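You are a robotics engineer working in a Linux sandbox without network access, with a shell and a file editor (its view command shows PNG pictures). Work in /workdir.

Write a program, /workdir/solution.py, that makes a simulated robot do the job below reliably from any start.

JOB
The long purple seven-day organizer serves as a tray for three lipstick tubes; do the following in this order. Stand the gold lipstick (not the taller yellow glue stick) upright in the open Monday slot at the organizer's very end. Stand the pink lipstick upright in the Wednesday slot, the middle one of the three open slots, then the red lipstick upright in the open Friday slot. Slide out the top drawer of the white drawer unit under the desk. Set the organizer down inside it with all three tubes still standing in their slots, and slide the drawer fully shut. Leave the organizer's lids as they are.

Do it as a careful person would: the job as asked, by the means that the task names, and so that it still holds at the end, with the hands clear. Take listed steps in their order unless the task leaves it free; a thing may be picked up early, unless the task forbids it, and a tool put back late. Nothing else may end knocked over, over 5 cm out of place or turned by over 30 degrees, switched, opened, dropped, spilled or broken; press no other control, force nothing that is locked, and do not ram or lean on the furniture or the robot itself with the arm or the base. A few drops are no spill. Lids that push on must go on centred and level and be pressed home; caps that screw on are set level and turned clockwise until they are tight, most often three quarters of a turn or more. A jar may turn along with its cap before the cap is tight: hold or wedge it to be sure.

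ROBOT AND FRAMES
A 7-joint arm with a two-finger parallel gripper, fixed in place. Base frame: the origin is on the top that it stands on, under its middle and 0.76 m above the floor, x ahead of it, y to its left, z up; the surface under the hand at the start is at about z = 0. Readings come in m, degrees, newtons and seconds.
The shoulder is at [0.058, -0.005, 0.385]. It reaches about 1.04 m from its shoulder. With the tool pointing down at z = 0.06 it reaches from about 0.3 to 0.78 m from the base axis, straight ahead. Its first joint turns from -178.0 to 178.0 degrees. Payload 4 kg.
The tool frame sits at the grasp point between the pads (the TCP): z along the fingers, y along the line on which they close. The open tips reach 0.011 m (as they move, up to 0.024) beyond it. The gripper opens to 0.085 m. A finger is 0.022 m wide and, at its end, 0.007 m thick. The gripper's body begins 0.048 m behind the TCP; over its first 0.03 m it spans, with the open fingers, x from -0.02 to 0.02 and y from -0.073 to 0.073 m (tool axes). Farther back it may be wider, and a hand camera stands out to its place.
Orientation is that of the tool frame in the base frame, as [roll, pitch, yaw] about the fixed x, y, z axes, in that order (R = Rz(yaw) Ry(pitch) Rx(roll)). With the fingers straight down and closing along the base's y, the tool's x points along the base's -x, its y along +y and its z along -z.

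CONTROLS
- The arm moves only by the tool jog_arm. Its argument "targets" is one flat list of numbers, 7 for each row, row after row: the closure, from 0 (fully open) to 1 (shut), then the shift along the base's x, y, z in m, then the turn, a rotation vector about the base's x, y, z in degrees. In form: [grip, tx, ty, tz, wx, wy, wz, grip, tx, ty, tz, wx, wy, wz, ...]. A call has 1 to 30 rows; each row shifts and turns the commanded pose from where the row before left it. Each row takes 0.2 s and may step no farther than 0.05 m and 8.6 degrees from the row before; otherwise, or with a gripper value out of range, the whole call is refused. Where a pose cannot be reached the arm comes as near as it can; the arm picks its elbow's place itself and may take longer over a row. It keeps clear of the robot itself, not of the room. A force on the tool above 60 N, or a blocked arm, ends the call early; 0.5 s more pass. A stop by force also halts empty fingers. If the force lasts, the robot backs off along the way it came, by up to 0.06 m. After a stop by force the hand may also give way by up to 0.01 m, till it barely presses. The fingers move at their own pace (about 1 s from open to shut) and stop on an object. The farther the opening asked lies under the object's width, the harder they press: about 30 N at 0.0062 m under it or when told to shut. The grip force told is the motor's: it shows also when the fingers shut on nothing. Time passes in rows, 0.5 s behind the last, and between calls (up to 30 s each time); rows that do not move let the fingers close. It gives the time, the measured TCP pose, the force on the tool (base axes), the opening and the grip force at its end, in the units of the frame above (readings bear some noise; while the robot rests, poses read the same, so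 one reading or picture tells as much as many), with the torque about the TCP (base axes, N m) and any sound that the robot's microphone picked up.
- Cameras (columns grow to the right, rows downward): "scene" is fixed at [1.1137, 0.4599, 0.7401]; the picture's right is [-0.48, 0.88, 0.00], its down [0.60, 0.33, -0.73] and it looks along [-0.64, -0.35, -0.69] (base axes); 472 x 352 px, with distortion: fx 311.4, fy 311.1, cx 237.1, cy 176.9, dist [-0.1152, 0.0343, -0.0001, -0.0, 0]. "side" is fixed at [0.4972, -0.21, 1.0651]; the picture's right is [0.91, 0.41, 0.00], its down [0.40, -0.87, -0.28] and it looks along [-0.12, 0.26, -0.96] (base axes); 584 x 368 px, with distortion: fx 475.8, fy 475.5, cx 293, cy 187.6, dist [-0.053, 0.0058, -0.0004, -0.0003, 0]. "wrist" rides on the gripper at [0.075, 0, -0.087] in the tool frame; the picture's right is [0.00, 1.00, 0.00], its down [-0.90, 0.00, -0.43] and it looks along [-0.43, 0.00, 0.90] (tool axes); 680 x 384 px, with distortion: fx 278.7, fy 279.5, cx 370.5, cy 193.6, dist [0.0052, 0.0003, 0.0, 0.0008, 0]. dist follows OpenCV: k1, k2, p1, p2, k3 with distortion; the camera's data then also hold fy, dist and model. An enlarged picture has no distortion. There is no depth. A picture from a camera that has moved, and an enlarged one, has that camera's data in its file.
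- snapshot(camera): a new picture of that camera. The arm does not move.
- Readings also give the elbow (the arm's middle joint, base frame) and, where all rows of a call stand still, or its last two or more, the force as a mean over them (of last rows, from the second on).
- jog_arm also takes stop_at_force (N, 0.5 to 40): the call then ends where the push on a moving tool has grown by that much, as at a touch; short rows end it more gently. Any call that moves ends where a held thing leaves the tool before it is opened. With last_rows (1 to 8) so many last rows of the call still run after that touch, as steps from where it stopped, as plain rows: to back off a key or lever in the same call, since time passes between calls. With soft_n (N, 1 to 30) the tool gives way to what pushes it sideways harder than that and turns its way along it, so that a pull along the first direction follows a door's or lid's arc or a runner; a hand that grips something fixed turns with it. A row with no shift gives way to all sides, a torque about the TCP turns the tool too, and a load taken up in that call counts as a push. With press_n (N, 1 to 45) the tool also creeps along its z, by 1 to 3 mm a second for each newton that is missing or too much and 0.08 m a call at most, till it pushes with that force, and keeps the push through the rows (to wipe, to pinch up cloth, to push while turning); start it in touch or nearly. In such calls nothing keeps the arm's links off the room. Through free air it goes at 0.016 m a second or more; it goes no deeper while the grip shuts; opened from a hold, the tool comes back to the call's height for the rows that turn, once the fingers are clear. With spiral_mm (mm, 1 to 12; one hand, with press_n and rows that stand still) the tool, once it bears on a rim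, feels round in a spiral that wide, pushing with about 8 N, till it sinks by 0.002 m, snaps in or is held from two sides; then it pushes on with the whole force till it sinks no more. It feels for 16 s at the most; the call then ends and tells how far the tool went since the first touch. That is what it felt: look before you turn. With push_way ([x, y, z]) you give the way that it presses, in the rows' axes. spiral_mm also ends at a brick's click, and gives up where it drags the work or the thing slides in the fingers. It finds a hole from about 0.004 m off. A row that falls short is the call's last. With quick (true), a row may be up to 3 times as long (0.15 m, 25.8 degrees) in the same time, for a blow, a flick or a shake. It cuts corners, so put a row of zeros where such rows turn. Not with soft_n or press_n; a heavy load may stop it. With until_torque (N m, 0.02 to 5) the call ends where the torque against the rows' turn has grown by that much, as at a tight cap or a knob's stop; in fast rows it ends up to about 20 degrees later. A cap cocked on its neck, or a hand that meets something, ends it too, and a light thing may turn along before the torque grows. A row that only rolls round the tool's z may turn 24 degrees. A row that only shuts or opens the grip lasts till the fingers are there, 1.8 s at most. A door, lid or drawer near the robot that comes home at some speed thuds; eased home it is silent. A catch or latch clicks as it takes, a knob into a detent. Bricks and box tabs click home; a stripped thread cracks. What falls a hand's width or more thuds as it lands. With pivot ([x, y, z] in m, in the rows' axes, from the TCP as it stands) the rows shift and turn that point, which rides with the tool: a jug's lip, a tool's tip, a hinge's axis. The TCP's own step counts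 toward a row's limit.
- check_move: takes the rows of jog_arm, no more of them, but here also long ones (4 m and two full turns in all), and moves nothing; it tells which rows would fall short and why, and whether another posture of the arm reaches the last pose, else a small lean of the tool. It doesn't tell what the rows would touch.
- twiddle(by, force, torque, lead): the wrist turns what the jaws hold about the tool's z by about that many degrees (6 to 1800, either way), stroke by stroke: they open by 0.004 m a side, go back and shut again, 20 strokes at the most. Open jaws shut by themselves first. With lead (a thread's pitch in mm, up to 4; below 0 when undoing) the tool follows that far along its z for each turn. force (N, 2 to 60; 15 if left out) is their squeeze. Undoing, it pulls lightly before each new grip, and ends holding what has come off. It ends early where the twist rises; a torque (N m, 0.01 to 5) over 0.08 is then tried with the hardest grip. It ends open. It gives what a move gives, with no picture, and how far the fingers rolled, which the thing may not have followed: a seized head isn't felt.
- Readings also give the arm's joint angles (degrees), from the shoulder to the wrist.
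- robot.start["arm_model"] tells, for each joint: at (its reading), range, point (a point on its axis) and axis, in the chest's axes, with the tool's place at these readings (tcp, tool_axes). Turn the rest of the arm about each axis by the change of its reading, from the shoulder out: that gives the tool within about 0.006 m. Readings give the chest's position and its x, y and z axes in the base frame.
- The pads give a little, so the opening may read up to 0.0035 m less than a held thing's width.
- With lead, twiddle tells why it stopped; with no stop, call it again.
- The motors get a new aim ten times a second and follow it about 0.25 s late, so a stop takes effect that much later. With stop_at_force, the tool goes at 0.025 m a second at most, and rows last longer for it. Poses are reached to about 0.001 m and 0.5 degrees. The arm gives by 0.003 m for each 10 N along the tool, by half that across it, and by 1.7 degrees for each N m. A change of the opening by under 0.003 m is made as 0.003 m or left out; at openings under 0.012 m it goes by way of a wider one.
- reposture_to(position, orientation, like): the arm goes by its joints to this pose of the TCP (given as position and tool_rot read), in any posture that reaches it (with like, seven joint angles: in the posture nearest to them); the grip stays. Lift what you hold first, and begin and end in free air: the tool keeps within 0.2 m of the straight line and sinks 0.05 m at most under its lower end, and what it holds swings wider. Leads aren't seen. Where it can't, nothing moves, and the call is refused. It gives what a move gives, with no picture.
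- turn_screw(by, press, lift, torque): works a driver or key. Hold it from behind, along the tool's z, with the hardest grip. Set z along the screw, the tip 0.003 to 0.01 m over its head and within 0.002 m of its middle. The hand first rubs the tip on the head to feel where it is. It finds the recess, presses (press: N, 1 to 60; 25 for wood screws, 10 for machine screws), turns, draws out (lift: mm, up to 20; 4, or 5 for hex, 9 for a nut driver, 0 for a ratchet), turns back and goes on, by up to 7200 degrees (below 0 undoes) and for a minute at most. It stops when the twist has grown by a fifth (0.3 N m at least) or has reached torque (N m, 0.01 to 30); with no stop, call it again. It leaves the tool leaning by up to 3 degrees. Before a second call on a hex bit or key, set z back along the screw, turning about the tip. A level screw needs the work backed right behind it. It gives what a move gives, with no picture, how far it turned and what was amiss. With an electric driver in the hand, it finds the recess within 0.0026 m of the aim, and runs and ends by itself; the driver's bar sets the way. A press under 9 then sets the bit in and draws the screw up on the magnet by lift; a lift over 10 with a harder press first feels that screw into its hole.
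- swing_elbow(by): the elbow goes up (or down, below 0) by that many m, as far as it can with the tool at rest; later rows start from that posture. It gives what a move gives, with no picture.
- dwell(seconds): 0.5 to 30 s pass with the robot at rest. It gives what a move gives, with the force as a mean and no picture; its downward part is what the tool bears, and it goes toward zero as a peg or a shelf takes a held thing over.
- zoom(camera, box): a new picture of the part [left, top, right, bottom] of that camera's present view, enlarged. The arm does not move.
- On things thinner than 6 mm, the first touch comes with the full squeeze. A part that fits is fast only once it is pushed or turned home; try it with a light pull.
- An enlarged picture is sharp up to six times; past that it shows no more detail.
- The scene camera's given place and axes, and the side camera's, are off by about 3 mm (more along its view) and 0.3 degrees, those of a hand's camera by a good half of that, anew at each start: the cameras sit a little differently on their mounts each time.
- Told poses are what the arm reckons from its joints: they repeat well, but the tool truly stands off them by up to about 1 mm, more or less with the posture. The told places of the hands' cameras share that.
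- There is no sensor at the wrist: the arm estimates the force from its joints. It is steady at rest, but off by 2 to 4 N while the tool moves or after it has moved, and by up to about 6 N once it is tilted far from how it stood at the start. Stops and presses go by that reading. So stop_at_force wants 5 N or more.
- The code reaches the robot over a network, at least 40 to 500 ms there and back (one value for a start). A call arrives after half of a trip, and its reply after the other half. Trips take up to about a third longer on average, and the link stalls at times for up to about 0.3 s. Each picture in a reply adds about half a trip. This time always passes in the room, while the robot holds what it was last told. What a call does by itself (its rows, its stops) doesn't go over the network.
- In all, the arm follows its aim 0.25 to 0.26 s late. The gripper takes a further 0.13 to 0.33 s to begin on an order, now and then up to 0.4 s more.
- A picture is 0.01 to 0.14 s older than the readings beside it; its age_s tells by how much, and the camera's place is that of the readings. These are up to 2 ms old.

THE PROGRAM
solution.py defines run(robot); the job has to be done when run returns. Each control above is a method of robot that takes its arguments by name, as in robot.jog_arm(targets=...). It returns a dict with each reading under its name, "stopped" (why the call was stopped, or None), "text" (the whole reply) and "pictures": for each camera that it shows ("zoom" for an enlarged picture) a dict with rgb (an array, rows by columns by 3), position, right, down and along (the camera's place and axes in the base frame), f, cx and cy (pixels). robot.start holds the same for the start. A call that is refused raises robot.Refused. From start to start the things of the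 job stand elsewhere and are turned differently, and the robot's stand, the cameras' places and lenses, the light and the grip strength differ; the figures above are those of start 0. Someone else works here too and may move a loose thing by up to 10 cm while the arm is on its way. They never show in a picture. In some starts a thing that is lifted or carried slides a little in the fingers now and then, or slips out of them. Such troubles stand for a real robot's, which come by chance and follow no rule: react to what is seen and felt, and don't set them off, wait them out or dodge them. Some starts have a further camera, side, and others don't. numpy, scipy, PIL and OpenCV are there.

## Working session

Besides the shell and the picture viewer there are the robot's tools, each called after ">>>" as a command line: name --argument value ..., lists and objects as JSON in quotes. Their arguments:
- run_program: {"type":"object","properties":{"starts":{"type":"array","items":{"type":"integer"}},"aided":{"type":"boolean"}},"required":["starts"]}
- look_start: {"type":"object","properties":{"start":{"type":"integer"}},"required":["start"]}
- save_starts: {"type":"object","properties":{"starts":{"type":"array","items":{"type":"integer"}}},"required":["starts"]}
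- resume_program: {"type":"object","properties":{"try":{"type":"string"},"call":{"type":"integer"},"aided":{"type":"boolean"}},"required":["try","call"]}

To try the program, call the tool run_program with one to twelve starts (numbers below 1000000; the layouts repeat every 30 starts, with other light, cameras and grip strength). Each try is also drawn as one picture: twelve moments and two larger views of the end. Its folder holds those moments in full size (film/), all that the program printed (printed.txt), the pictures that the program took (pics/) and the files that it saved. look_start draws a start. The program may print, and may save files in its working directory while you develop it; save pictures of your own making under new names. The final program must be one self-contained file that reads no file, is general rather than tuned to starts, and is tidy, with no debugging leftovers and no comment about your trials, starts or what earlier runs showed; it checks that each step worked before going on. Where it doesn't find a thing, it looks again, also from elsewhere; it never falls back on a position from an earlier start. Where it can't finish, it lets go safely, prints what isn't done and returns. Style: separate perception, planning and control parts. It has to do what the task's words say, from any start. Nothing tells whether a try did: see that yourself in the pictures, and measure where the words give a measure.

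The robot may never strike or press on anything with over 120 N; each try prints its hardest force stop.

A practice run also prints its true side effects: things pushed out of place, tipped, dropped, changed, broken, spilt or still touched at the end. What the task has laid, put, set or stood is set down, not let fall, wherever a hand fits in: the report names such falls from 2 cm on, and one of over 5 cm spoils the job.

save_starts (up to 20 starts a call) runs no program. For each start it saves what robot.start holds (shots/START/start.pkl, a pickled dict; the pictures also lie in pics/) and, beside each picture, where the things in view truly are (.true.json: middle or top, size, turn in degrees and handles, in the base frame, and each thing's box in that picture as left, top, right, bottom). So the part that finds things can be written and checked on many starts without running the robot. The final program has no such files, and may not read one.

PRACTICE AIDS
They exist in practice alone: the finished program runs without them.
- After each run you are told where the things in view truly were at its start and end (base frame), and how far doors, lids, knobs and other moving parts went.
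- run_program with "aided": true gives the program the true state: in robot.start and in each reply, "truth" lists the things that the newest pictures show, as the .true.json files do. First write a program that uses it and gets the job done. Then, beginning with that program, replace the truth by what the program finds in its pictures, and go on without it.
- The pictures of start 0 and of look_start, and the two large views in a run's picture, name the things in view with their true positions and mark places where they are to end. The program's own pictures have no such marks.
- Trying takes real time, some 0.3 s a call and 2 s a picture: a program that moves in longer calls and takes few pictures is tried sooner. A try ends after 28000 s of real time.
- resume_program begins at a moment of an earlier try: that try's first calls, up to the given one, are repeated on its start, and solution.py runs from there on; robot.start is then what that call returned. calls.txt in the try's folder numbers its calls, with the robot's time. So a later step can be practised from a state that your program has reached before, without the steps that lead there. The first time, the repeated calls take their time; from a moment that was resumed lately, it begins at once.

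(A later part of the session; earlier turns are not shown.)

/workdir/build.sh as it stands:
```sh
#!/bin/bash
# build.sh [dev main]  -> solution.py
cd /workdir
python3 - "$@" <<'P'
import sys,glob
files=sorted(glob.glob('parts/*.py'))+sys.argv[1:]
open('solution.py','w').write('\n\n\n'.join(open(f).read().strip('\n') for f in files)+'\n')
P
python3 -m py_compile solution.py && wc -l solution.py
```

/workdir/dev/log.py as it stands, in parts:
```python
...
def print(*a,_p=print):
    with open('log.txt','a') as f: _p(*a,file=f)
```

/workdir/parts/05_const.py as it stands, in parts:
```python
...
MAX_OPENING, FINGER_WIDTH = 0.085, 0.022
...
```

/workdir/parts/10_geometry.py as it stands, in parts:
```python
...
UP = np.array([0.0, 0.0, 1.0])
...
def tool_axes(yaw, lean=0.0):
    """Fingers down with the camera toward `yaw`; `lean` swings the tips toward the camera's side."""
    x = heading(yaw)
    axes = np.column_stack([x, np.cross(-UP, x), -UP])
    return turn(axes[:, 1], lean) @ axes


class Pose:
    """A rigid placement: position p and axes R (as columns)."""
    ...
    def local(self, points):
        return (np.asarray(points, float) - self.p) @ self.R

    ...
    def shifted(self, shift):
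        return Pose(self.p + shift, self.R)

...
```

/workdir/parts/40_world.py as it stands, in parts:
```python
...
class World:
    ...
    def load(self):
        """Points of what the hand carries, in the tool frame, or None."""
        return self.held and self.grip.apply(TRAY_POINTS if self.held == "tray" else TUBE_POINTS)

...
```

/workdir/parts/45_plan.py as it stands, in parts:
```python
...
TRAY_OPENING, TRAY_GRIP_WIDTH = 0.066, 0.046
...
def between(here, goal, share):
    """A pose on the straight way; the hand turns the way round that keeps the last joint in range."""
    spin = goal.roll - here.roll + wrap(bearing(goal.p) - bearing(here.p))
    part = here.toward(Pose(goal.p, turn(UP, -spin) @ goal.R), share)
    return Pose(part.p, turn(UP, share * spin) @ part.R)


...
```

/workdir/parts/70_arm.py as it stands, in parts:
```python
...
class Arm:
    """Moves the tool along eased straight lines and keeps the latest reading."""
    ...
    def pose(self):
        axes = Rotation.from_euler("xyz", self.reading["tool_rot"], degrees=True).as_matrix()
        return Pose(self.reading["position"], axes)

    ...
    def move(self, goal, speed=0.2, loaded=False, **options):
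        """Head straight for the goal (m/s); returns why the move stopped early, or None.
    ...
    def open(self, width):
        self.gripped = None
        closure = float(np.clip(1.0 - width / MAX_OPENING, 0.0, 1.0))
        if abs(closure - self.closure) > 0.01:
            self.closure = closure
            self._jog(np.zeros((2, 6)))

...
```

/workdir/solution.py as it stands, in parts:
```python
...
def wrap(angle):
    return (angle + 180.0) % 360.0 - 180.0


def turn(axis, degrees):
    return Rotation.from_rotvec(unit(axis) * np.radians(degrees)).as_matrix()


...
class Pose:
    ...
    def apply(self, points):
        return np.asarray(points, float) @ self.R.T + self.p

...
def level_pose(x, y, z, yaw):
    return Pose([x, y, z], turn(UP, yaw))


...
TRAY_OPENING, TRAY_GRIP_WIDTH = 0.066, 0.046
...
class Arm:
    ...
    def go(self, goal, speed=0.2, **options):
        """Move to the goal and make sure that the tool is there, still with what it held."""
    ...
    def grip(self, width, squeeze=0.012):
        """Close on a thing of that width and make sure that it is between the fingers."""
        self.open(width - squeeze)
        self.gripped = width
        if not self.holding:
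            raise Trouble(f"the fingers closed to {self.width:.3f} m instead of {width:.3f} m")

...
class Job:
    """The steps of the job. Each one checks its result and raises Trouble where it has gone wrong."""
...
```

>>> run_program --starts '[906,912,617,615,620]'

```text
start 906: the program ran to its end; ended at 948 s after 488 calls; force stops 0; side effects: lipstick tipped; lipstick tipped; gold lipstick tipped; lipstick was dropped, not set down; pill week was dropped, not set down; pill organizer was let fall 18 cm into its place; picture: runs/055_start906/film.png
truly, at the start (base frame, m): lipstick middle [0.49, -0.05, 0.033], turned 0.0 degrees; pill organizer Monday cell top [0.763, 0.122, 0.004], turned -108.0 degrees; lipstick middle [0.65, -0.06, 0.033], turned 0.0 degrees; pill organizer Wednesday cell top [0.744, 0.063, 0.004], turned -108.0 degrees; lipstick middle [0.47, 0.04, 0.033], turned 0.0 degrees; pill organizer Friday cell top [0.726, 0.003, 0.004], turned -108.0 degrees; desk top drawer middle [0.765, -0.13, -0.171], slid to 0.0 (shut 0.0, open 0.447); pill organizer middle [0.735, 0.033, 0.01], turned -108.0 degrees; lipstick cap middle [0.47, 0.04, 0.052], turned 0.0 degrees; lipstick cap middle [0.49, -0.05, 0.052], turned 0.0 degrees
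truly, at the end (base frame, m): lipstick middle [0.799, 0.292, -0.196], turned 171.0 degrees; pill organizer Monday cell top [0.766, 0.168, -0.191], turned -173.0 degrees; lipstick middle [0.621, 0.319, -0.196], turned 33.0 degrees; pill organizer Wednesday cell top [0.704, 0.16, -0.191], turned -173.0 degrees; lipstick middle [0.605, 0.283, -0.196], turned 24.0 degrees; pill organizer Friday cell top [0.643, 0.153, -0.191], turned -173.0 degrees; desk top drawer middle [0.765, 0.169, -0.171], slid to 0.2995 (shut 0.0, open 0.447); pill organizer middle [0.673, 0.156, -0.185], turned -173.0 degrees; crumpled paper middle [0.919, 0.076, 0.023], turned 40.0 degrees; glue stick cap middle [0.545, 0.124, -0.13], turned 178.0 degrees; eraser middle [0.87, 0.01, 0.006], turned -150.0 degrees; pill organizer friday lid middle [0.647, 0.119, -0.156], turned to 124.7 degrees (shut 0.0, open 125.0); pill organizer wednesday lid middle [0.708, 0.127, -0.156], turned to 124.7 degrees (shut 0.0, open 125.0); pill organizer thursday lid middle [0.673, 0.159, -0.169], turned to 11.1 degrees (shut 0.0, open 125.0); pill organizer monday lid middle [0.77, 0.134, -0.156], turned to 124.5 degrees (shut 0.0, open 125.0); pill organizer saturday lid middle [0.611, 0.152, -0.173], turned to -0.0 degrees (shut 0.0, open 125.0)
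truly, parts that move: desk top drawer slides from 0 (shut) to 447 (open) mm: 0 at the start, 0 to 299.5 on the way, 299.5 at the end; pill organizer tuesday lid turns from 0 (shut) to 125 (open) degrees: -0 at the start, -0 to -0 on the way, -0 at the end; pill organizer wednesday lid turns from 0 (shut) to 125 (open) degrees: 125 at the start, 124.7 to 125 on the way, 124.7 at the end; pill organizer monday lid turns from 0 (shut) to 125 (open) degrees: 125 at the start, 124.5 to 125 on the way, 124.5 at the end; pill organizer thursday lid turns from 0 (shut) to 125 (open) degrees: -0 at the start, -0 to 11.2 on the way, 11.1 at the end; pill organizer friday lid turns from 0 (shut) to 125 (open) degrees: 125 at the start, 124.7 to 125 on the way, 124.7 at the end; seal embosser lever turns from 0 (shut) to 7 (open) degrees: -0 at the start, -0 to -0 on the way, -0 at the end; badge press lever turns from 0 (shut) to 21 (open) degrees: -0 at the start, -0 to -0 on the way, -0 at the end
Trouble: the fingers have lost what they held
Trouble: there is no clear way to a close look
Trouble: there is no clear way to a close look
Trouble: there is no clear way to a close look
Trouble: there is no clear way to a close look
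Trouble: there is no clear way to a close look
Trouble: there is no clear way to a close look
Trouble: there is no clear way to a close look
Trouble: there is no clear way to a close look
Trouble: there is no clear way to a close look
Trouble: there is no clear way to a close look
Not done: shutting the drawer on it.

start 912: the program ran to its end; ended at 347 s after 207 calls; force stops 0; side effects: none; picture: runs/055_start912/film.png
truly, at the start (base frame, m): lipstick middle [0.39, -0.05, 0.033], turned 0.0 degrees; pill organizer Monday cell top [0.535, 0.102, 0.004], turned -28.0 degrees; lipstick middle [0.55, -0.06, 0.033], turned 0.0 degrees; pill organizer Wednesday cell top [0.59, 0.073, 0.004], turned -28.0 degrees; lipstick middle [0.37, 0.04, 0.033], turned 0.0 degrees; pill organizer Friday cell top [0.644, 0.045, 0.004], turned -28.0 degrees; desk top drawer middle [0.665, -0.13, -0.171], slid to 0.0 (shut 0.0, open 0.447); pill organizer middle [0.617, 0.059, 0.01], turned -28.0 degrees; seal embosser lever middle [0.48, -0.168, 0.046], turned to -0.0 degrees (shut 0.0, open 7.0); badge press lever middle [0.33, -0.207, 0.117], turned to -0.0 degrees (shut 0.0, open 21.0); lipstick cap middle [0.55, -0.06, 0.052], turned 0.0 degrees; seal embosser middle [0.48, -0.19, 0.02], turned 180.0 degrees; lipstick cap middle [0.39, -0.05, 0.052], turned 0.0 degrees; blank coaster middle [0.62, -0.14, 0.003], turned 0.0 degrees; heat press start button middle [0.525, -0.338, 0.017], slid to -0.0 (shut 0.0, open 0.002); badge press middle [0.33, -0.25, 0.07], turned 180.0 degrees
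truly, at the end (base frame, m): lipstick middle [0.473, -0.032, -0.169], turned 14.0 degrees; lipstick middle [0.532, -0.03, -0.169], turned 89.0 degrees; lipstick middle [0.597, -0.029, -0.169], turned 89.0 degrees; desk top drawer middle [0.665, -0.13, -0.171], slid to 0.0 (shut 0.0, open 0.447); pill organizer middle [0.566, -0.031, -0.196], turned 1.0 degrees; pill organizer wednesday lid middle [0.535, 0.003, -0.167], turned to 125.0 degrees (shut 0.0, open 125.0); pill organizer monday lid middle [0.473, 0.002, -0.167], turned to 125.0 degrees (shut 0.0, open 125.0); pill organizer friday lid middle [0.597, 0.004, -0.167], turned to 125.0 degrees (shut 0.0, open 125.0); lipstick cap middle [0.532, -0.03, -0.151], turned 89.0 degrees; lipstick cap middle [0.473, -0.032, -0.151], turned 14.0 degrees; lipstick cap middle [0.597, -0.029, -0.151], turned 89.0 degrees; eraser middle [0.77, 0.01, 0.006], turned -150.0 degrees; crumpled paper middle [0.819, 0.076, 0.023], turned 40.0 degrees; pill organizer tuesday lid middle [0.504, -0.035, -0.184], turned to -0.0 degrees (shut 0.0, open 125.0); pill organizer thursday lid middle [0.566, -0.034, -0.184], turned to 0.0 degrees (shut 0.0, open 125.0); pill organizer saturday lid middle [0.628, -0.033, -0.184], turned to -0.0 degrees (shut 0.0, open 125.0)
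truly, parts that move: desk top drawer slides from 0 (shut) to 447 (open) mm: 0 at the start, 0 to 299.3 on the way, 0 at the end; seal embosser lever turns from 0 (shut) to 7 (open) degrees: -0 at the start, -0 to -0 on the way, -0 at the end; badge press lever turns from 0 (shut) to 21 (open) degrees: -0 at the start, -0 to -0 on the way, -0 at the end; heat press start button slides from 0 (shut) to 2 (open) mm: -0 at the start, -0 to -0 on the way, -0 at the end; pill organizer monday lid turns from 0 (shut) to 125 (open) degrees: 125 at the start, 125 to 125 on the way, 125 at the end; pill organizer wednesday lid turns from 0 (shut) to 125 (open) degrees: 125 at the start, 125 to 125 on the way, 125 at the end; pill organizer tuesday lid turns from 0 (shut) to 125 (open) degrees: -0 at the start, -0 to -0 on the way, -0 at the end; pill organizer friday lid turns from 0 (shut) to 125 (open) degrees: 125 at the start, 125 to 125 on the way, 125 at the end
The job is done.

start 617: the program ran to its end; ended at 364 s after 205 calls; force stops 0; side effects: none; picture: runs/055_start617/film.png
truly, at the start (base frame, m): lipstick middle [0.347, 0.276, 0.033], turned 45.0 degrees; pill organizer Monday cell top [0.294, 0.41, 0.004], turned 53.0 degrees; lipstick middle [0.467, 0.382, 0.033], turned 45.0 degrees; pill organizer Wednesday cell top [0.331, 0.46, 0.004], turned 53.0 degrees; lipstick middle [0.269, 0.325, 0.033], turned 45.0 degrees; pill organizer Friday cell top [0.369, 0.509, 0.004], turned 53.0 degrees; desk top drawer middle [0.598, 0.413, -0.171], slid to 0.0 (shut 0.0, open 0.447); pill organizer middle [0.35, 0.484, 0.01], turned 53.0 degrees; pill organizer monday lid middle [0.267, 0.431, 0.039], turned to 125.0 degrees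 (shut 0.0, open 125.0); lipstick cap middle [0.269, 0.325, 0.052], turned 45.0 degrees
truly, at the end (base frame, m): desk top drawer middle [0.598, 0.413, -0.171], slid to 0.0 (shut 0.0, open 0.447); pill organizer middle [0.457, 0.413, -0.196], turned 45.0 degrees; pill organizer wednesday lid middle [0.411, 0.415, -0.167], turned to 125.0 degrees (shut 0.0, open 125.0); pill organizer monday lid middle [0.367, 0.371, -0.167], turned to 125.0 degrees (shut 0.0, open 125.0); pill organizer friday lid middle [0.455, 0.459, -0.167], turned to 125.0 degrees (shut 0.0, open 125.0); lipstick cap middle [0.434, 0.392, -0.151], turned 127.0 degrees; lipstick cap middle [0.392, 0.351, -0.151], turned 112.0 degrees; lipstick cap middle [0.475, 0.434, -0.151], turned 128.0 degrees; eraser middle [0.573, 0.587, 0.006], turned -105.0 degrees; crumpled paper middle [0.561, 0.668, 0.023], turned 85.0 degrees; pill organizer tuesday lid middle [0.415, 0.367, -0.184], turned to -0.0 degrees (shut 0.0, open 125.0); pill organizer thursday lid middle [0.459, 0.411, -0.184], turned to -0.0 degrees (shut 0.0, open 125.0); pill organizer saturday lid middle [0.503, 0.454, -0.184], turned to -0.0 degrees (shut 0.0, open 125.0); pill organizer sunday lid middle [0.525, 0.476, -0.184], turned to -0.0 degrees (shut 0.0, open 125.0); blank coaster middle [0.573, 0.375, 0.003], turned 45.0 degrees; seal embosser lever middle [0.494, 0.256, 0.046], turned to -0.0 degrees (shut 0.0, open 7.0)
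truly, parts that move: desk top drawer slides from 0 (shut) to 447 (open) mm: 0 at the start, 0 to 299.6 on the way, 0 at the end; pill organizer monday lid turns from 0 (shut) to 125 (open) degrees: 125 at the start, 125 to 125 on the way, 125 at the end; pill organizer wednesday lid turns from 0 (shut) to 125 (open) degrees: 125 at the start, 125 to 125 on the way, 125 at the end; pill organizer tuesday lid turns from 0 (shut) to 125 (open) degrees: -0 at the start, -0 to -0 on the way, -0 at the end; pill organizer friday lid turns from 0 (shut) to 125 (open) degrees: 125 at the start, 125 to 125 on the way, 125 at the end; pill organizer thursday lid turns from 0 (shut) to 125 (open) degrees: -0 at the start, -0 to -0 on the way, -0 at the end; pill organizer saturday lid turns from 0 (shut) to 125 (open) degrees: -0 at the start, -0 to -0 on the way, -0 at the end; badge press lever turns from 0 (shut) to 21 (open) degrees: -0 at the start, -0 to -0 on the way, -0 at the end
The job is done.

start 615: the program ran to its end; ended at 380 s after 204 calls; force stops 0; side effects: none; picture: runs/055_start615/film.png
truly, at the start (base frame, m): lipstick middle [0.44, -0.05, 0.033], turned 0.0 degrees; pill organizer Monday cell top [0.759, 0.059, 0.004], turned 167.0 degrees; lipstick middle [0.6, -0.06, 0.033], turned 0.0 degrees; pill organizer Wednesday cell top [0.698, 0.073, 0.004], turned 167.0 degrees; lipstick middle [0.42, 0.04, 0.033], turned 0.0 degrees; pill organizer Friday cell top [0.638, 0.087, 0.004], turned 167.0 degrees; desk top drawer middle [0.715, -0.13, -0.171], slid to 0.0 (shut 0.0, open 0.447); pill organizer middle [0.668, 0.08, 0.01], turned 167.0 degrees; lipstick cap middle [0.42, 0.04, 0.052], turned 0.0 degrees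; pill organizer sunday lid middle [0.578, 0.104, 0.022], turned to -0.0 degrees (shut 0.0, open 125.0)
truly, at the end (base frame, m): desk top drawer middle [0.715, -0.13, -0.171], slid to 0.0 (shut 0.0, open 0.447); pill organizer middle [0.616, -0.031, -0.196], turned -180.0 degrees; lipstick cap middle [0.581, -0.031, -0.151], turned 89.0 degrees; lipstick cap middle [0.647, -0.03, -0.151], turned 89.0 degrees; eraser middle [0.82, 0.01, 0.006], turned -150.0 degrees; pill organizer saturday lid middle [0.554, -0.028, -0.184], turned to -0.0 degrees (shut 0.0, open 125.0); pill organizer thursday lid middle [0.616, -0.028, -0.184], turned to -0.0 degrees (shut 0.0, open 125.0); crumpled paper middle [0.869, 0.076, 0.023], turned 40.0 degrees; pill organizer sunday lid middle [0.523, -0.028, -0.184], turned to -0.0 degrees (shut 0.0, open 125.0); lipstick cap middle [0.709, -0.029, -0.151], turned -121.0 degrees; pill organizer tuesday lid middle [0.678, -0.027, -0.184], turned to -0.0 degrees (shut 0.0, open 125.0); pill organizer friday lid middle [0.585, -0.065, -0.167], turned to 125.0 degrees (shut 0.0, open 125.0); pill organizer wednesday lid middle [0.647, -0.064, -0.167], turned to 125.0 degrees (shut 0.0, open 125.0); pill organizer monday lid middle [0.709, -0.064, -0.167], turned to 125.0 degrees (shut 0.0, open 125.0); blank coaster middle [0.67, -0.14, 0.003], turned 0.0 degrees; seal embosser lever middle [0.53, -0.168, 0.046], turned to -0.0 degrees (shut 0.0, open 7.0)
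truly, parts that move: desk top drawer slides from 0 (shut) to 447 (open) mm: 0 at the start, 0 to 298.3 on the way, 0 at the end; pill organizer sunday lid turns from 0 (shut) to 125 (open) degrees: -0 at the start, -0 to -0 on the way, -0 at the end; pill organizer friday lid turns from 0 (shut) to 125 (open) degrees: 125 at the start, 125 to 125 on the way, 125 at the end; pill organizer saturday lid turns from 0 (shut) to 125 (open) degrees: -0 at the start, -0 to -0 on the way, -0 at the end; pill organizer thursday lid turns from 0 (shut) to 125 (open) degrees: -0 at the start, -0 to -0 on the way, -0 at the end; pill organizer wednesday lid turns from 0 (shut) to 125 (open) degrees: 125 at the start, 125 to 125 on the way, 125 at the end; pill organizer tuesday lid turns from 0 (shut) to 125 (open) degrees: -0 at the start, -0 to -0 on the way, -0 at the end; seal embosser lever turns from 0 (shut) to 7 (open) degrees: -0 at the start, -0 to -0 on the way, -0 at the end
The job is done.

start 620: the program ran to its end; ended at 367 s after 206 calls; force stops 0; side effects: none; picture: runs/055_start620/film.png
truly, at the start (base frame, m): lipstick middle [0.49, -0.05, 0.033], turned 0.0 degrees; pill organizer Monday cell top [0.711, -0.057, 0.004], turned 82.0 degrees; lipstick middle [0.65, -0.06, 0.033], turned 0.0 degrees; pill organizer Wednesday cell top [0.72, 0.004, 0.004], turned 82.0 degrees; lipstick middle [0.47, 0.04, 0.033], turned 0.0 degrees; pill organizer Friday cell top [0.728, 0.066, 0.004], turned 82.0 degrees; desk top drawer middle [0.765, -0.13, -0.171], slid to 0.0 (shut 0.0, open 0.447); pill organizer middle [0.724, 0.035, 0.01], turned 82.0 degrees; badge press lever middle [0.43, -0.207, 0.117], turned to -0.0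 degrees (shut 0.0, open 21.0); seal embosser lever middle [0.58, -0.168, 0.046], turned to -0.0 degrees (shut 0.0, open 7.0); lipstick cap middle [0.49, -0.05, 0.052], turned 0.0 degrees; badge press middle [0.43, -0.25, 0.07], turned 180.0 degrees; seal embosser middle [0.58, -0.19, 0.02], turned 180.0 degrees; lipstick cap middle [0.65, -0.06, 0.052], turned 0.0 degrees; lipstick cap middle [0.47, 0.04, 0.052], turned 0.0 degrees; pill organizer monday lid middle [0.677, -0.052, 0.039], turned to 125.0 degrees (shut 0.0, open 125.0)
truly, at the end (base frame, m): desk top drawer middle [0.765, -0.13, -0.171], slid to -0.0 (shut 0.0, open 0.447); pill organizer middle [0.665, -0.03, -0.196], turned 0.0 degrees; pill organizer wednesday lid middle [0.634, 0.003, -0.167], turned to 125.0 degrees (shut 0.0, open 125.0); pill organizer monday lid middle [0.572, 0.003, -0.167], turned to 125.0 degrees (shut 0.0, open 125.0); pill organizer friday lid middle [0.696, 0.004, -0.167], turned to 125.0 degrees (shut 0.0, open 125.0); lipstick cap middle [0.634, -0.031, -0.151], turned -111.0 degrees; lipstick cap middle [0.573, -0.031, -0.151], turned -6.0 degrees; lipstick cap middle [0.694, -0.03, -0.151], turned -97.0 degrees; eraser middle [0.87, 0.01, 0.006], turned -150.0 degrees; crumpled paper middle [0.919, 0.076, 0.023], turned 40.0 degrees; pill organizer tuesday lid middle [0.603, -0.034, -0.184], turned to -0.0 degrees (shut 0.0, open 125.0); pill organizer thursday lid middle [0.665, -0.033, -0.184], turned to -0.0 degrees (shut 0.0, open 125.0); pill organizer saturday lid middle [0.727, -0.033, -0.184], turned to -0.0 degrees (shut 0.0, open 125.0); pill organizer sunday lid middle [0.758, -0.033, -0.184], turned to -0.0 degrees (shut 0.0, open 125.0); blank coaster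 middle [0.72, -0.14, 0.003], turned 0.0 degrees; seal embosser lever middle [0.58, -0.168, 0.046], turned to -0.0 degrees (shut 0.0, open 7.0)
truly, parts that move: desk top drawer slides from 0 (shut) to 447 (open) mm: 0 at the start, 0 to 299.5 on the way, -0 at the end; badge press lever turns from 0 (shut) to 21 (open) degrees: -0 at the start, -0 to -0 on the way, -0 at the end; seal embosser lever turns from 0 (shut) to 7 (open) degrees: -0 at the start, -0 to -0 on the way, -0 at the end; pill organizer monday lid turns from 0 (shut) to 125 (open) degrees: 125 at the start, 125 to 125 on the way, 125 at the end; pill organizer friday lid turns from 0 (shut) to 125 (open) degrees: 125 at the start, 125 to 125 on the way, 125 at the end; pill organizer wednesday lid turns from 0 (shut) to 125 (open) degrees: 125 at the start, 125 to 125 on the way, 125 at the end; pill organizer sunday lid turns from 0 (shut) to 125 (open) degrees: -0 at the start, -0 to -0 on the way, -0 at the end; pill organizer saturday lid turns from 0 (shut) to 125 (open) degrees: -0 at the start, -0 to -0 on the way, -0 at the end
The job is done.
```

View /workdir/runs/055_start906/film.png

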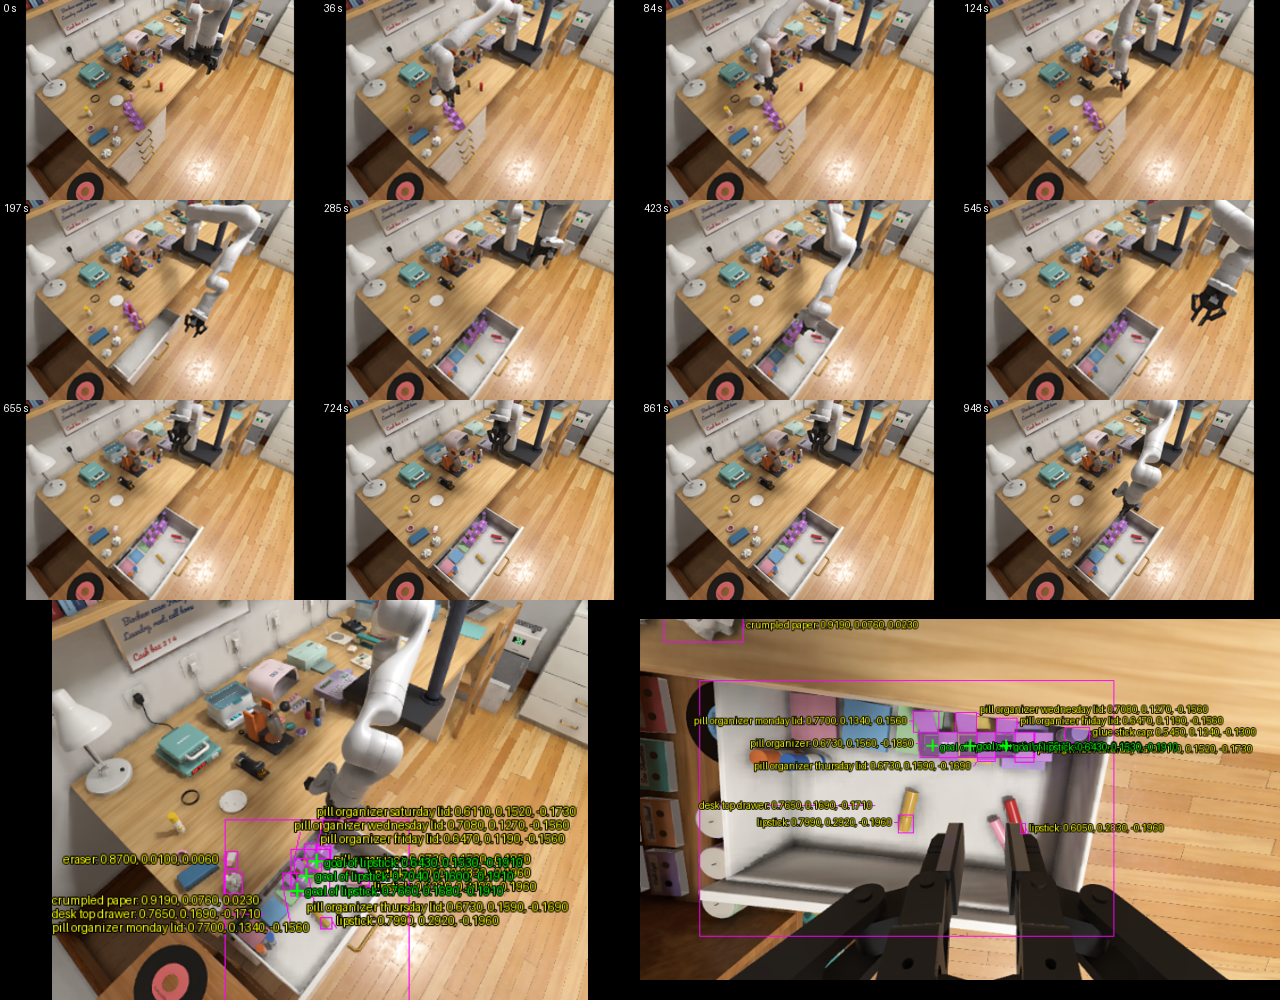

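```bash
cd /workdir && sed -n 155,200p runs/055_start906/calls.txt | tr '\n' ';'; echo; python3 - <<'P'
import glob,json
for r in ('055','041'):
  print(r)
  for f in sorted(glob.glob(f'/workdir/runs/{r}_start906/pics/*_wrist.json')):
    c=json.load(open(f)); n=int(f.split('/')[-1][:3])
    if 180<n<260: print(n,[round(x,3) for x in c['position']],end=' | ')
  print()
P
sed -n 158,182p runs/041_start906/calls.txt | tr '\n' ';'; grep -l "lost what\|slid in" runs/*/printed.txt
```

```text
155 242.9 s check_move;156 246.3 s jog_arm;157 247.5 s jog_arm;158 247.6 s snapshot;159 249.2 s jog_arm;160 253.6 s jog_arm;161 255.4 s jog_arm;162 257.2 s jog_arm;163 257.4 s snapshot;164 260.3 s jog_arm;165 261.9 s dwell;166 263.5 s jog_arm;167 266.4 s jog_arm;168 269.5 s jog_arm;169 271.5 s jog_arm;170 271.6 s snapshot;171 274.1 s jog_arm;172 275.1 s jog_arm;173 276.7 s jog_arm;174 280.0 s jog_arm;175 284.6 s reposture_to;176 284.8 s check_move;177 289.0 s jog_arm;178 291.0 s jog_arm;179 291.1 s snapshot;180 293.7 s jog_arm;181 294.7 s jog_arm;182 296.3 s jog_arm;183 298.6 s jog_arm;184 300.3 s reposture_to;185 301.9 s jog_arm;186 304.5 s jog_arm;187 305.5 s jog_arm;188 305.6 s snapshot;189 308.7 s jog_arm;190 308.8 s snapshot;191 311.1 s jog_arm;192 311.2 s snapshot;193 311.8 s snapshot;194 312.0 s snapshot;195 312.3 s check_move;196 315.9 s jog_arm;197 319.1 s jog_arm;198 319.3 s snapshot;199 323.8 s dwell;200 328.7 s jog_arm;
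055
182 [0.796, 0.012, 0.24] | 187 [0.756, 0.105, 0.201] | 193 [0.755, 0.105, 0.141] | 201 [0.643, 0.524, 0.144] | 211 [0.796, 0.013, 0.239] | 221 [0.655, 0.129, 0.45] | 223 [0.643, -0.071, 0.451] | 225 [0.46, 0.021, 0.451] | 231 [0.67, 0.166, 0.042] | 237 [0.644, 0.524, 0.145] | 247 [0.672, 0.167, 0.046] | 256 [0.611, 0.244, 0.451] | 258 [0.637, 0.045, 0.45] | 
041
182 [0.796, 0.014, 0.242] | 188 [0.756, 0.106, 0.201] | 193 [0.756, 0.104, 0.142] | 197 [0.738, 0.272, -0.062] | 205 [0.665, 0.334, 0.037] | 221 [0.643, 0.361, 0.144] | 239 [0.644, 0.226, 0.144] | 
158 248.1 s snapshot;159 249.6 s jog_arm;160 254.2 s jog_arm;161 256.1 s jog_arm;162 257.9 s jog_arm;163 258.0 s snapshot;164 262.6 s jog_arm;165 266.2 s jog_arm;166 266.4 s snapshot;167 270.3 s jog_arm;168 271.7 s jog_arm;169 274.5 s jog_arm;170 274.7 s check_move;171 275.9 s jog_arm;172 279.4 s jog_arm;173 279.5 s snapshot;174 282.1 s jog_arm;175 283.7 s jog_arm;176 287.3 s jog_arm;177 289.2 s jog_arm;178 291.8 s jog_arm;179 293.4 s jog_arm;180 297.8 s jog_arm;181 299.3 s jog_arm;182 300.5 s jog_arm;runs/018_start0/printed.txt
runs/018_start1/printed.txt
runs/018_start2/printed.txt
runs/018_start4/printed.txt
runs/019_start0/printed.txt
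runs/019_start10/printed.txt
runs/019_start3/printed.txt
runs/019_start4/printed.txt
runs/019_start5/printed.txt
runs/025_start11/printed.txt
runs/025_start12/printed.txt
runs/025_start13/printed.txt
runs/025_start2/printed.txt
runs/025_start6/printed.txt
runs/026_start11/printed.txt
runs/026_start17/printed.txt
runs/028_start11/printed.txt
runs/028_start18/printed.txt
runs/028_start27/printed.txt
runs/029_start16/printed.txt
runs/029_start18/printed.txt
runs/029_start27/printed.txt
runs/029_start29/printed.txt
runs/031_start615/printed.txt
runs/031_start620/printed.txt
runs/037_start617/printed.txt
runs/055_start906/printed.txt
```

```bash
cd /workdir && for r in 031_start615 031_start620 037_start617; do echo $r: $(head -5 runs/$r/printed.txt | tr '\n' '|'); done; python3 - <<'P'
from PIL import Image,ImageDraw
fs=['055_start906/pics/193_wrist.png','041_start906/pics/193_wrist.png','041_start906/pics/197_wrist.png','054_start1206/pics/201_wrist.png']
import glob,json
for f in sorted(glob.glob('/workdir/runs/054_start1206/pics/*_wrist.json')):
    if json.load(open(f))['position'][2]<-0.03: fs[3]=f[len('/workdir/runs/'):-5]+'.png'
W=Image.new('RGB',(1360,768))
for i,f in enumerate(fs):
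    im=Image.open('/workdir/runs/'+f).convert('RGB'); ImageDraw.Draw(im).text((4,4),f,fill=(0,0,255)); W.paste(im,(680*(i%2),384*(i//2)))
W.save('/tmp/hold.png')
P
cat > dev/e13.py <<'E'
def run(robot):
    arm=Arm(robot); arm.closure=1-(TRAY_GRIP_WIDTH-0.012)/MAX_OPENING
    def show(n):
        r=arm.reading; T=r.get('truth') or robot.snapshot(camera='wrist').get('truth',[])
        t=[t for t in T if t['name']=='pill organizer']; l=[t['now'] for t in T if 'thursday' in t['name']]
        print(n,round(r['time'],1),r['position'],r['gripper_width'],r['finger_force'],(r['stopped'] or '')[:60],l,[(arm.pose.local(x['centre']).round(3).tolist(),x['tilt']) for x in t],[s for s in r['text'].split('\n') if 'heard' in s] or '')
    show('start'); p0=arm.pose
    goal=Pose([0.665,0.269,p0.p[2]],tool_axes(0))
    for k in range(1,9):
        arm.move(between(p0,goal,k/8),0.08); show(k)
        if arm.width<0.04: return
    for k in range(6):
        arm.move(arm.aim.shifted(-0.03*UP),0.08); show('down')
        if arm.width<0.04: return
E
./build.sh dev/e13.py
```

```text
031_start615: Trouble: the fingers have lost what they held|The job is done.|
031_start620: Trouble: the fingers have lost what they held|The job is done.|
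037_start617: Trouble: the fingers have lost what they held|The job is done.|
1818 solution.py
```

View /tmp/hold.png

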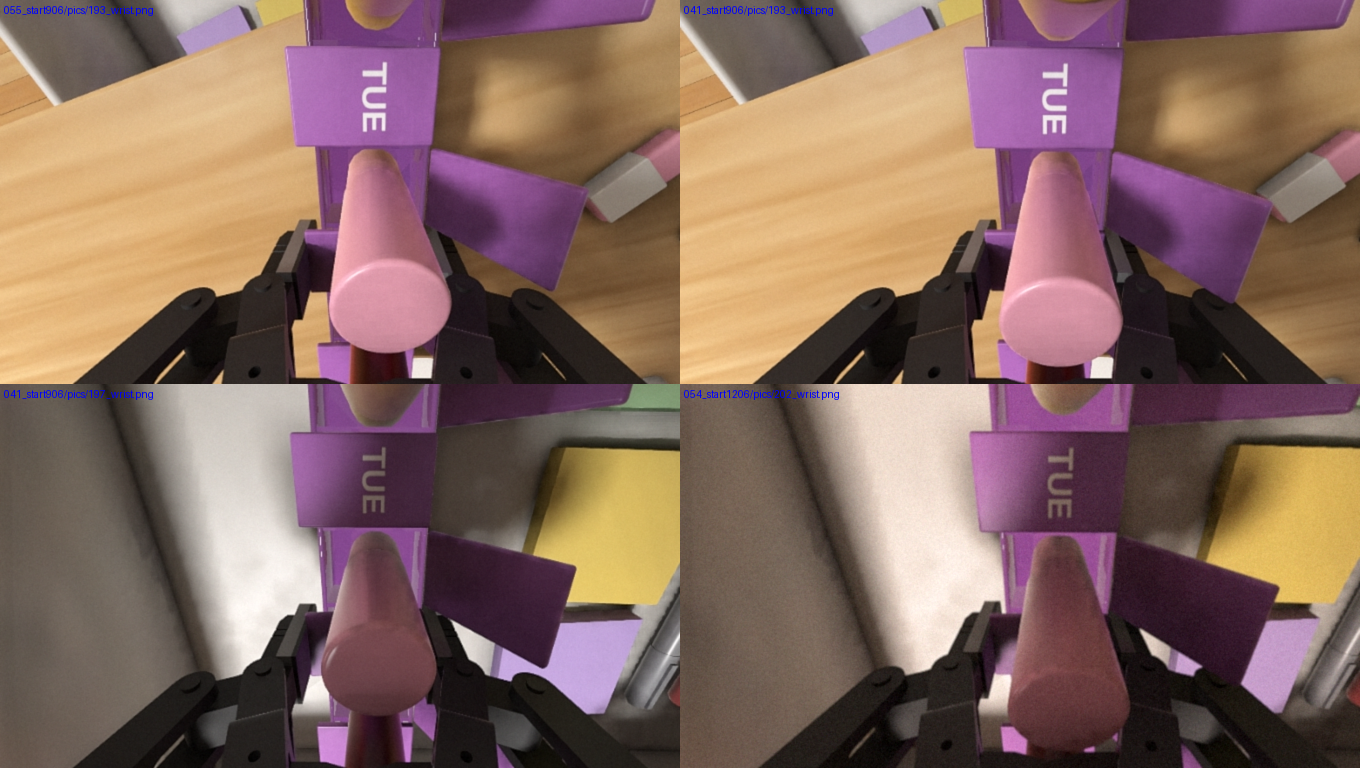

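>>> resume_program --try "055_start906" --call 163 --aided true

```text
start 906: the program ran to its end; ended at 262 s after 3 calls; force stops 0; side effects: lipstick tipped; lipstick tipped; gold lipstick tipped; pill organizer was let fall 2 cm into its place; picture: runs/056_start906/film.png
truly, at the start (base frame, m): lipstick middle [0.49, -0.05, 0.033], turned 0.0 degrees; pill organizer Monday cell top [0.763, 0.122, 0.004], turned -108.0 degrees; lipstick middle [0.65, -0.06, 0.033], turned 0.0 degrees; pill organizer Wednesday cell top [0.744, 0.063, 0.004], turned -108.0 degrees; lipstick middle [0.47, 0.04, 0.033], turned 0.0 degrees; pill organizer Friday cell top [0.726, 0.003, 0.004], turned -108.0 degrees; desk top drawer middle [0.765, -0.13, -0.171], slid to 0.0 (shut 0.0, open 0.447); pill organizer middle [0.735, 0.033, 0.01], turned -108.0 degrees; lipstick cap middle [0.47, 0.04, 0.052], turned 0.0 degrees; lipstick cap middle [0.49, -0.05, 0.052], turned 0.0 degrees
truly, at the end (base frame, m): lipstick middle [0.764, 0.191, 0.031], turned -106.0 degrees; pill organizer Monday cell top [0.774, 0.181, 0.004], turned -134.0 degrees; lipstick middle [0.724, 0.151, 0.031], turned -15.0 degrees; pill organizer Wednesday cell top [0.731, 0.136, 0.004], turned -134.0 degrees; lipstick middle [0.68, 0.106, 0.031], turned -25.0 degrees; pill organizer Friday cell top [0.688, 0.092, 0.004], turned -134.0 degrees; desk top drawer middle [0.765, 0.169, -0.171], slid to 0.2995 (shut 0.0, open 0.447); pill organizer middle [0.709, 0.114, 0.01], turned -134.0 degrees; desk pedestal drawer1 top [0.765, 0.107, -0.206], turned 180.0 degrees; pill organizer thursday lid middle [0.709, 0.114, 0.032], turned to 25.3 degrees (shut 0.0, open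 125.0); lipstick cap middle [0.67, 0.118, 0.041], turned -25.0 degrees; lipstick cap middle [0.713, 0.163, 0.038], turned -15.0 degrees; pill organizer wednesday lid middle [0.755, 0.113, 0.039], turned to 125.0 degrees (shut 0.0, open 125.0); pill organizer friday lid middle [0.712, 0.068, 0.039], turned to 125.0 degrees (shut 0.0, open 125.0); pill organizer tuesday lid middle [0.75, 0.161, 0.022], turned to 0.0 degrees (shut 0.0, open 125.0); pill organizer saturday lid middle [0.664, 0.072, 0.022], turned to -0.0 degrees (shut 0.0, open 125.0)
truly, parts that move: desk top drawer slides from 0 (shut) to 447 (open) mm: 0 at the start, 0 to 299.5 on the way, 299.5 at the end; pill organizer tuesday lid turns from 0 (shut) to 125 (open) degrees: -0 at the start, -0 to -0 on the way, 0 at the end; pill organizer wednesday lid turns from 0 (shut) to 125 (open) degrees: 125 at the start, 125 to 125 on the way, 125 at the end; pill organizer monday lid turns from 0 (shut) to 125 (open) degrees: 125 at the start, 125 to 125 on the way, 125 at the end; pill organizer thursday lid turns from 0 (shut) to 125 (open) degrees: -0 at the start, -0 to 25.3 on the way, 25.3 at the end; pill organizer friday lid turns from 0 (shut) to 125 (open) degrees: 125 at the start, 125 to 125 on the way, 125 at the end; seal embosser lever turns from 0 (shut) to 7 (open) degrees: -0 at the start, -0 to -0 on the way, -0 at the end; badge press lever turns from 0 (shut) to 21 (open) degrees: -0 at the start, -0 to -0 on the way, -0 at the end
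start 257.4 [0.7323, 0.0334, 0.0531] 0.0455 31.2  [0.4] [([0.0, 0.003, 0.016], 3)] 
1 258.9 [0.7239, 0.0625, 0.0531] 0.0455 30.2  [0.4] [([-0.0, 0.003, 0.015], 2)] 
2 260.3 [0.7159, 0.0919, 0.0537] 0.0455 30.8  [0.4] [([-0.0, 0.003, 0.016], 3)] 
3 262.0 [0.707, 0.1227, 0.0526] 0.034 0.1 stopped in row 4: the held thing left the tool; the commande [25.3] [([-0.005, 0.007, 0.043], 0)]
```

```bash
cd /workdir && cp old/solution_054.py solution.py && cat > dev/e14.py <<'E'
def run(robot):
    job=Job(robot); w=job.world; arm=job.arm
    def state():
        T=robot.snapshot(camera='wrist').get('truth',[])
        t=[t for t in T if t['name']=='pill organizer']; l=[t['now'] for t in T if 'thursday' in t['name']]
        return (t or [None])[0],l,T
    def show(n):
        t,l,T=state(); r=arm.reading
        caps=[arm.pose.local(x['centre']).round(3).tolist() for x in T if x['name']=='lipstick cap']
        print(n,r['gripper_width'],r['finger_force'],l,t and (arm.pose.local(t['centre']).round(4).tolist(),t['tilt']),caps)
    t,_,_=state()
    if VERBOSE: print(t)
    tray=level_pose(*t['centre'][:2],0,t['yaw'])
    flip=min((0,180),key=lambda f:abs(wrap(tray.yaw+f-arm.pose.yaw)))
    tool=Pose(tray.apply([0,-0.003,HEIGHT+0.023*abs(np.sin(np.radians(ROLL)))]),turn(tray.R[:,0],-ROLL)@tool_axes(tray.yaw+flip,LEAN))
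    arm.closure=1-TRAY_OPENING/MAX_OPENING
    arm.go(tool.shifted(0.085*UP),0.05); arm.go(tool,0.025,stop_at_force=8); arm.grip(TRAY_GRIP_WIDTH,SQUEEZE); show('grip')
    arm.go(tool.shifted(0.03*UP),0.04); show('lift'); p0=arm.aim; last=arm.pose.local(state()[0]['centre'])
    for k in range(LEGS):
        arm.move(p0.shifted(np.array([-0.09,0.04,0])*((k+1)%2)),0.08)
        t,l,T=state(); now=arm.pose.local(t['centre'])
        if np.linalg.norm(now-last)>0.0017 or k==LEGS-1: show(f'leg {k}')
        last=now
        if arm.width<0.042: return
E
cat > /tmp/v.py <<'E'
VERBOSE,HEIGHT,ROLL,LEAN,SQUEEZE,LEGS=True,0.024,0,0,0.012,10
E
./build.sh /tmp/v.py dev/e14.py
```

```text
1831 solution.py
```

>>> resume_program --try "055_start906" --call 158 --aided true

```text
start 906: the program ran to its end; ended at 261 s after 11 calls; force stops 0; side effects: pill organizer was let fall 2 cm into its place; picture: runs/057_start906/film.png
truly, at the start (base frame, m): lipstick middle [0.49, -0.05, 0.033], turned 0.0 degrees; pill organizer Monday cell top [0.763, 0.122, 0.004], turned -108.0 degrees; lipstick middle [0.65, -0.06, 0.033], turned 0.0 degrees; pill organizer Wednesday cell top [0.744, 0.063, 0.004], turned -108.0 degrees; lipstick middle [0.47, 0.04, 0.033], turned 0.0 degrees; pill organizer Friday cell top [0.726, 0.003, 0.004], turned -108.0 degrees; desk top drawer middle [0.765, -0.13, -0.171], slid to 0.0 (shut 0.0, open 0.447); pill organizer middle [0.735, 0.033, 0.01], turned -108.0 degrees; lipstick cap middle [0.47, 0.04, 0.052], turned 0.0 degrees; lipstick cap middle [0.49, -0.05, 0.052], turned 0.0 degrees
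truly, at the end (base frame, m): lipstick middle [0.682, 0.151, 0.037], turned -95.0 degrees; pill organizer Monday cell top [0.683, 0.154, 0.004], turned -109.0 degrees; lipstick middle [0.657, 0.096, 0.037], turned -36.0 degrees; pill organizer Wednesday cell top [0.662, 0.096, 0.004], turned -109.0 degrees; lipstick middle [0.642, 0.039, 0.037], turned -20.0 degrees; pill organizer Friday cell top [0.642, 0.037, 0.004], turned -109.0 degrees; desk top drawer middle [0.765, 0.169, -0.171], slid to 0.2995 (shut 0.0, open 0.447); pill organizer middle [0.652, 0.066, 0.01], turned -109.0 degrees; desk pedestal drawer1 top [0.765, 0.107, -0.206], turned 180.0 degrees; lipstick cap middle [0.657, 0.096, 0.056], turned -36.0 degrees; pill organizer thursday lid middle [0.65, 0.067, 0.028], turned to 14.6 degrees (shut 0.0, open 125.0); lipstick cap middle [0.642, 0.039, 0.056], turned -20.0 degrees; pill organizer wednesday lid middle [0.694, 0.084, 0.039], turned to 125.0 degrees (shut 0.0, open 125.0); pill organizer friday lid middle [0.674, 0.026, 0.039], turned to 125.0 degrees (shut 0.0, open 125.0); pill organizer tuesday lid middle [0.67, 0.126, 0.022], turned to -0.0 degrees (shut 0.0, open 125.0); pill organizer saturday lid middle [0.628, 0.009, 0.022], turned to -0.0 degrees (shut 0.0, open 125.0)
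truly, parts that move: desk top drawer slides from 0 (shut) to 447 (open) mm: 0 at the start, 0 to 299.5 on the way, 299.5 at the end; pill organizer tuesday lid turns from 0 (shut) to 125 (open) degrees: -0 at the start, -0 to -0 on the way, -0 at the end; pill organizer wednesday lid turns from 0 (shut) to 125 (open) degrees: 125 at the start, 125 to 125 on the way, 125 at the end; pill organizer monday lid turns from 0 (shut) to 125 (open) degrees: 125 at the start, 125 to 125 on the way, 125 at the end; pill organizer thursday lid turns from 0 (shut) to 125 (open) degrees: -0 at the start, -0 to 14.6 on the way, 14.6 at the end; pill organizer friday lid turns from 0 (shut) to 125 (open) degrees: 125 at the start, 125 to 125 on the way, 125 at the end; seal embosser lever turns from 0 (shut) to 7 (open) degrees: -0 at the start, -0 to -0 on the way, -0 at the end; badge press lever turns from 0 (shut) to 21 (open) degrees: -0 at the start, -0 to -0 on the way, -0 at the end
{'name': 'pill organizer', 'centre': [0.735, 0.033, 0.01], 'size': [0.217, 0.04, 0.02], 'yaw': -108.0, 'tilt': 0, 'foot_top_z': [0.0, 0.02]}
grip 0.0461 31.0 [-0.0] ([0.0004, 0.0032, 0.0127], 0) [[-0.031, 0.005, -0.033], [0.032, 0.003, -0.033]]
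lift 0.0455 30.6 [0.8] ([-0.0001, 0.0029, 0.0143], 2) [[-0.03, 0.006, -0.032], [0.033, 0.005, -0.031]]
leg 0 0.034 0.0 [14.6] ([-0.0049, 0.012, 0.0447], 0) [[0.025, 0.008, -0.001], [-0.035, 0.011, -0.001]]
```

```bash
cd /workdir && echo 'VERBOSE,HEIGHT,ROLL,LEAN,SQUEEZE,LEGS=False,0.024,0,0,0.002,10' > /tmp/v.py && ./build.sh /tmp/v.py dev/e14.py
```

```text
1831 solution.py
```

>>> resume_program --try "055_start906" --call 158 --aided true

```text
start 906: the program ran to its end; ended at 285 s after 30 calls; force stops 0; side effects: pill week is still touched; pill week thu is still touched; picture: runs/058_start906/film.png
truly, at the start (base frame, m): lipstick middle [0.49, -0.05, 0.033], turned 0.0 degrees; pill organizer Monday cell top [0.763, 0.122, 0.004], turned -108.0 degrees; lipstick middle [0.65, -0.06, 0.033], turned 0.0 degrees; pill organizer Wednesday cell top [0.744, 0.063, 0.004], turned -108.0 degrees; lipstick middle [0.47, 0.04, 0.033], turned 0.0 degrees; pill organizer Friday cell top [0.726, 0.003, 0.004], turned -108.0 degrees; desk top drawer middle [0.765, -0.13, -0.171], slid to 0.0 (shut 0.0, open 0.447); pill organizer middle [0.735, 0.033, 0.01], turned -108.0 degrees; lipstick cap middle [0.47, 0.04, 0.052], turned 0.0 degrees; lipstick cap middle [0.49, -0.05, 0.052], turned 0.0 degrees
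truly, at the end (base frame, m): lipstick middle [0.765, 0.121, 0.061], turned -61.0 degrees; pill organizer Monday cell top [0.763, 0.12, 0.028], turned -108.0 degrees; lipstick middle [0.746, 0.063, 0.063], turned -15.0 degrees; pill organizer Wednesday cell top [0.744, 0.061, 0.03], turned -108.0 degrees; desk top drawer middle [0.765, 0.169, -0.171], slid to 0.2995 (shut 0.0, open 0.447); pill organizer middle [0.734, 0.032, 0.038], turned -108.0 degrees; desk pedestal drawer1 top [0.765, 0.107, -0.206], turned 180.0 degrees; pill organizer thursday lid middle [0.732, 0.033, 0.05], turned to 1.8 degrees (shut 0.0, open 125.0); lipstick cap middle [0.728, 0.003, 0.084], turned -15.0 degrees; lipstick cap middle [0.747, 0.063, 0.082], turned -15.0 degrees; pill organizer friday lid middle [0.758, -0.007, 0.067], turned to 125.0 degrees (shut 0.0, open 125.0); pill organizer wednesday lid middle [0.777, 0.052, 0.065], turned to 125.0 degrees (shut 0.0, open 125.0); pill organizer saturday lid middle [0.713, -0.026, 0.052], turned to -0.0 degrees (shut 0.0, open 125.0); pill organizer tuesday lid middle [0.751, 0.092, 0.047], turned to -0.0 degrees (shut 0.0, open 125.0); lipstick cap middle [0.766, 0.122, 0.079], turned -61.0 degrees; pill organizer monday lid middle [0.796, 0.111, 0.062], turned to 125.0 degrees (shut 0.0, open 125.0)
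truly, parts that move: desk top drawer slides from 0 (shut) to 447 (open) mm: 0 at the start, 0 to 299.5 on the way, 299.5 at the end; pill organizer wednesday lid turns from 0 (shut) to 125 (open) degrees: 125 at the start, 125 to 125 on the way, 125 at the end; pill organizer friday lid turns from 0 (shut) to 125 (open) degrees: 125 at the start, 125 to 125 on the way, 125 at the end; pill organizer thursday lid turns from 0 (shut) to 125 (open) degrees: -0 at the start, -0 to 1.8 on the way, 1.8 at the end; pill organizer tuesday lid turns from 0 (shut) to 125 (open) degrees: -0 at the start, -0 to -0 on the way, -0 at the end; pill organizer saturday lid turns from 0 (shut) to 125 (open) degrees: -0 at the start, -0 to -0 on the way, -0 at the end; pill organizer monday lid turns from 0 (shut) to 125 (open) degrees: 125 at the start, 125 to 125 on the way, 125 at the end
grip 0.0461 17.9 [-0.0] ([0.0, 0.0029, 0.0145], 0) [[-0.031, 0.005, -0.032], [0.032, 0.003, -0.032], [0.094, 0.004, -0.032]]
lift 0.0461 17.9 [-0.0] ([0.0003, 0.0033, 0.0146], 0) [[-0.031, 0.005, -0.031], [0.032, 0.003, -0.031], [0.093, 0.003, -0.031]]
leg 3 0.0455 17.6 [1.8] ([-0.0011, 0.0023, 0.0165], 3) [[-0.03, 0.005, -0.03], [0.033, 0.005, -0.028], [0.094, 0.005, -0.025]]
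leg 9 0.0455 17.4 [1.8] ([-0.0004, 0.002, 0.0162], 3) [[-0.03, 0.005, -0.03], [0.033, 0.005, -0.028], [0.095, 0.005, -0.025]]
```

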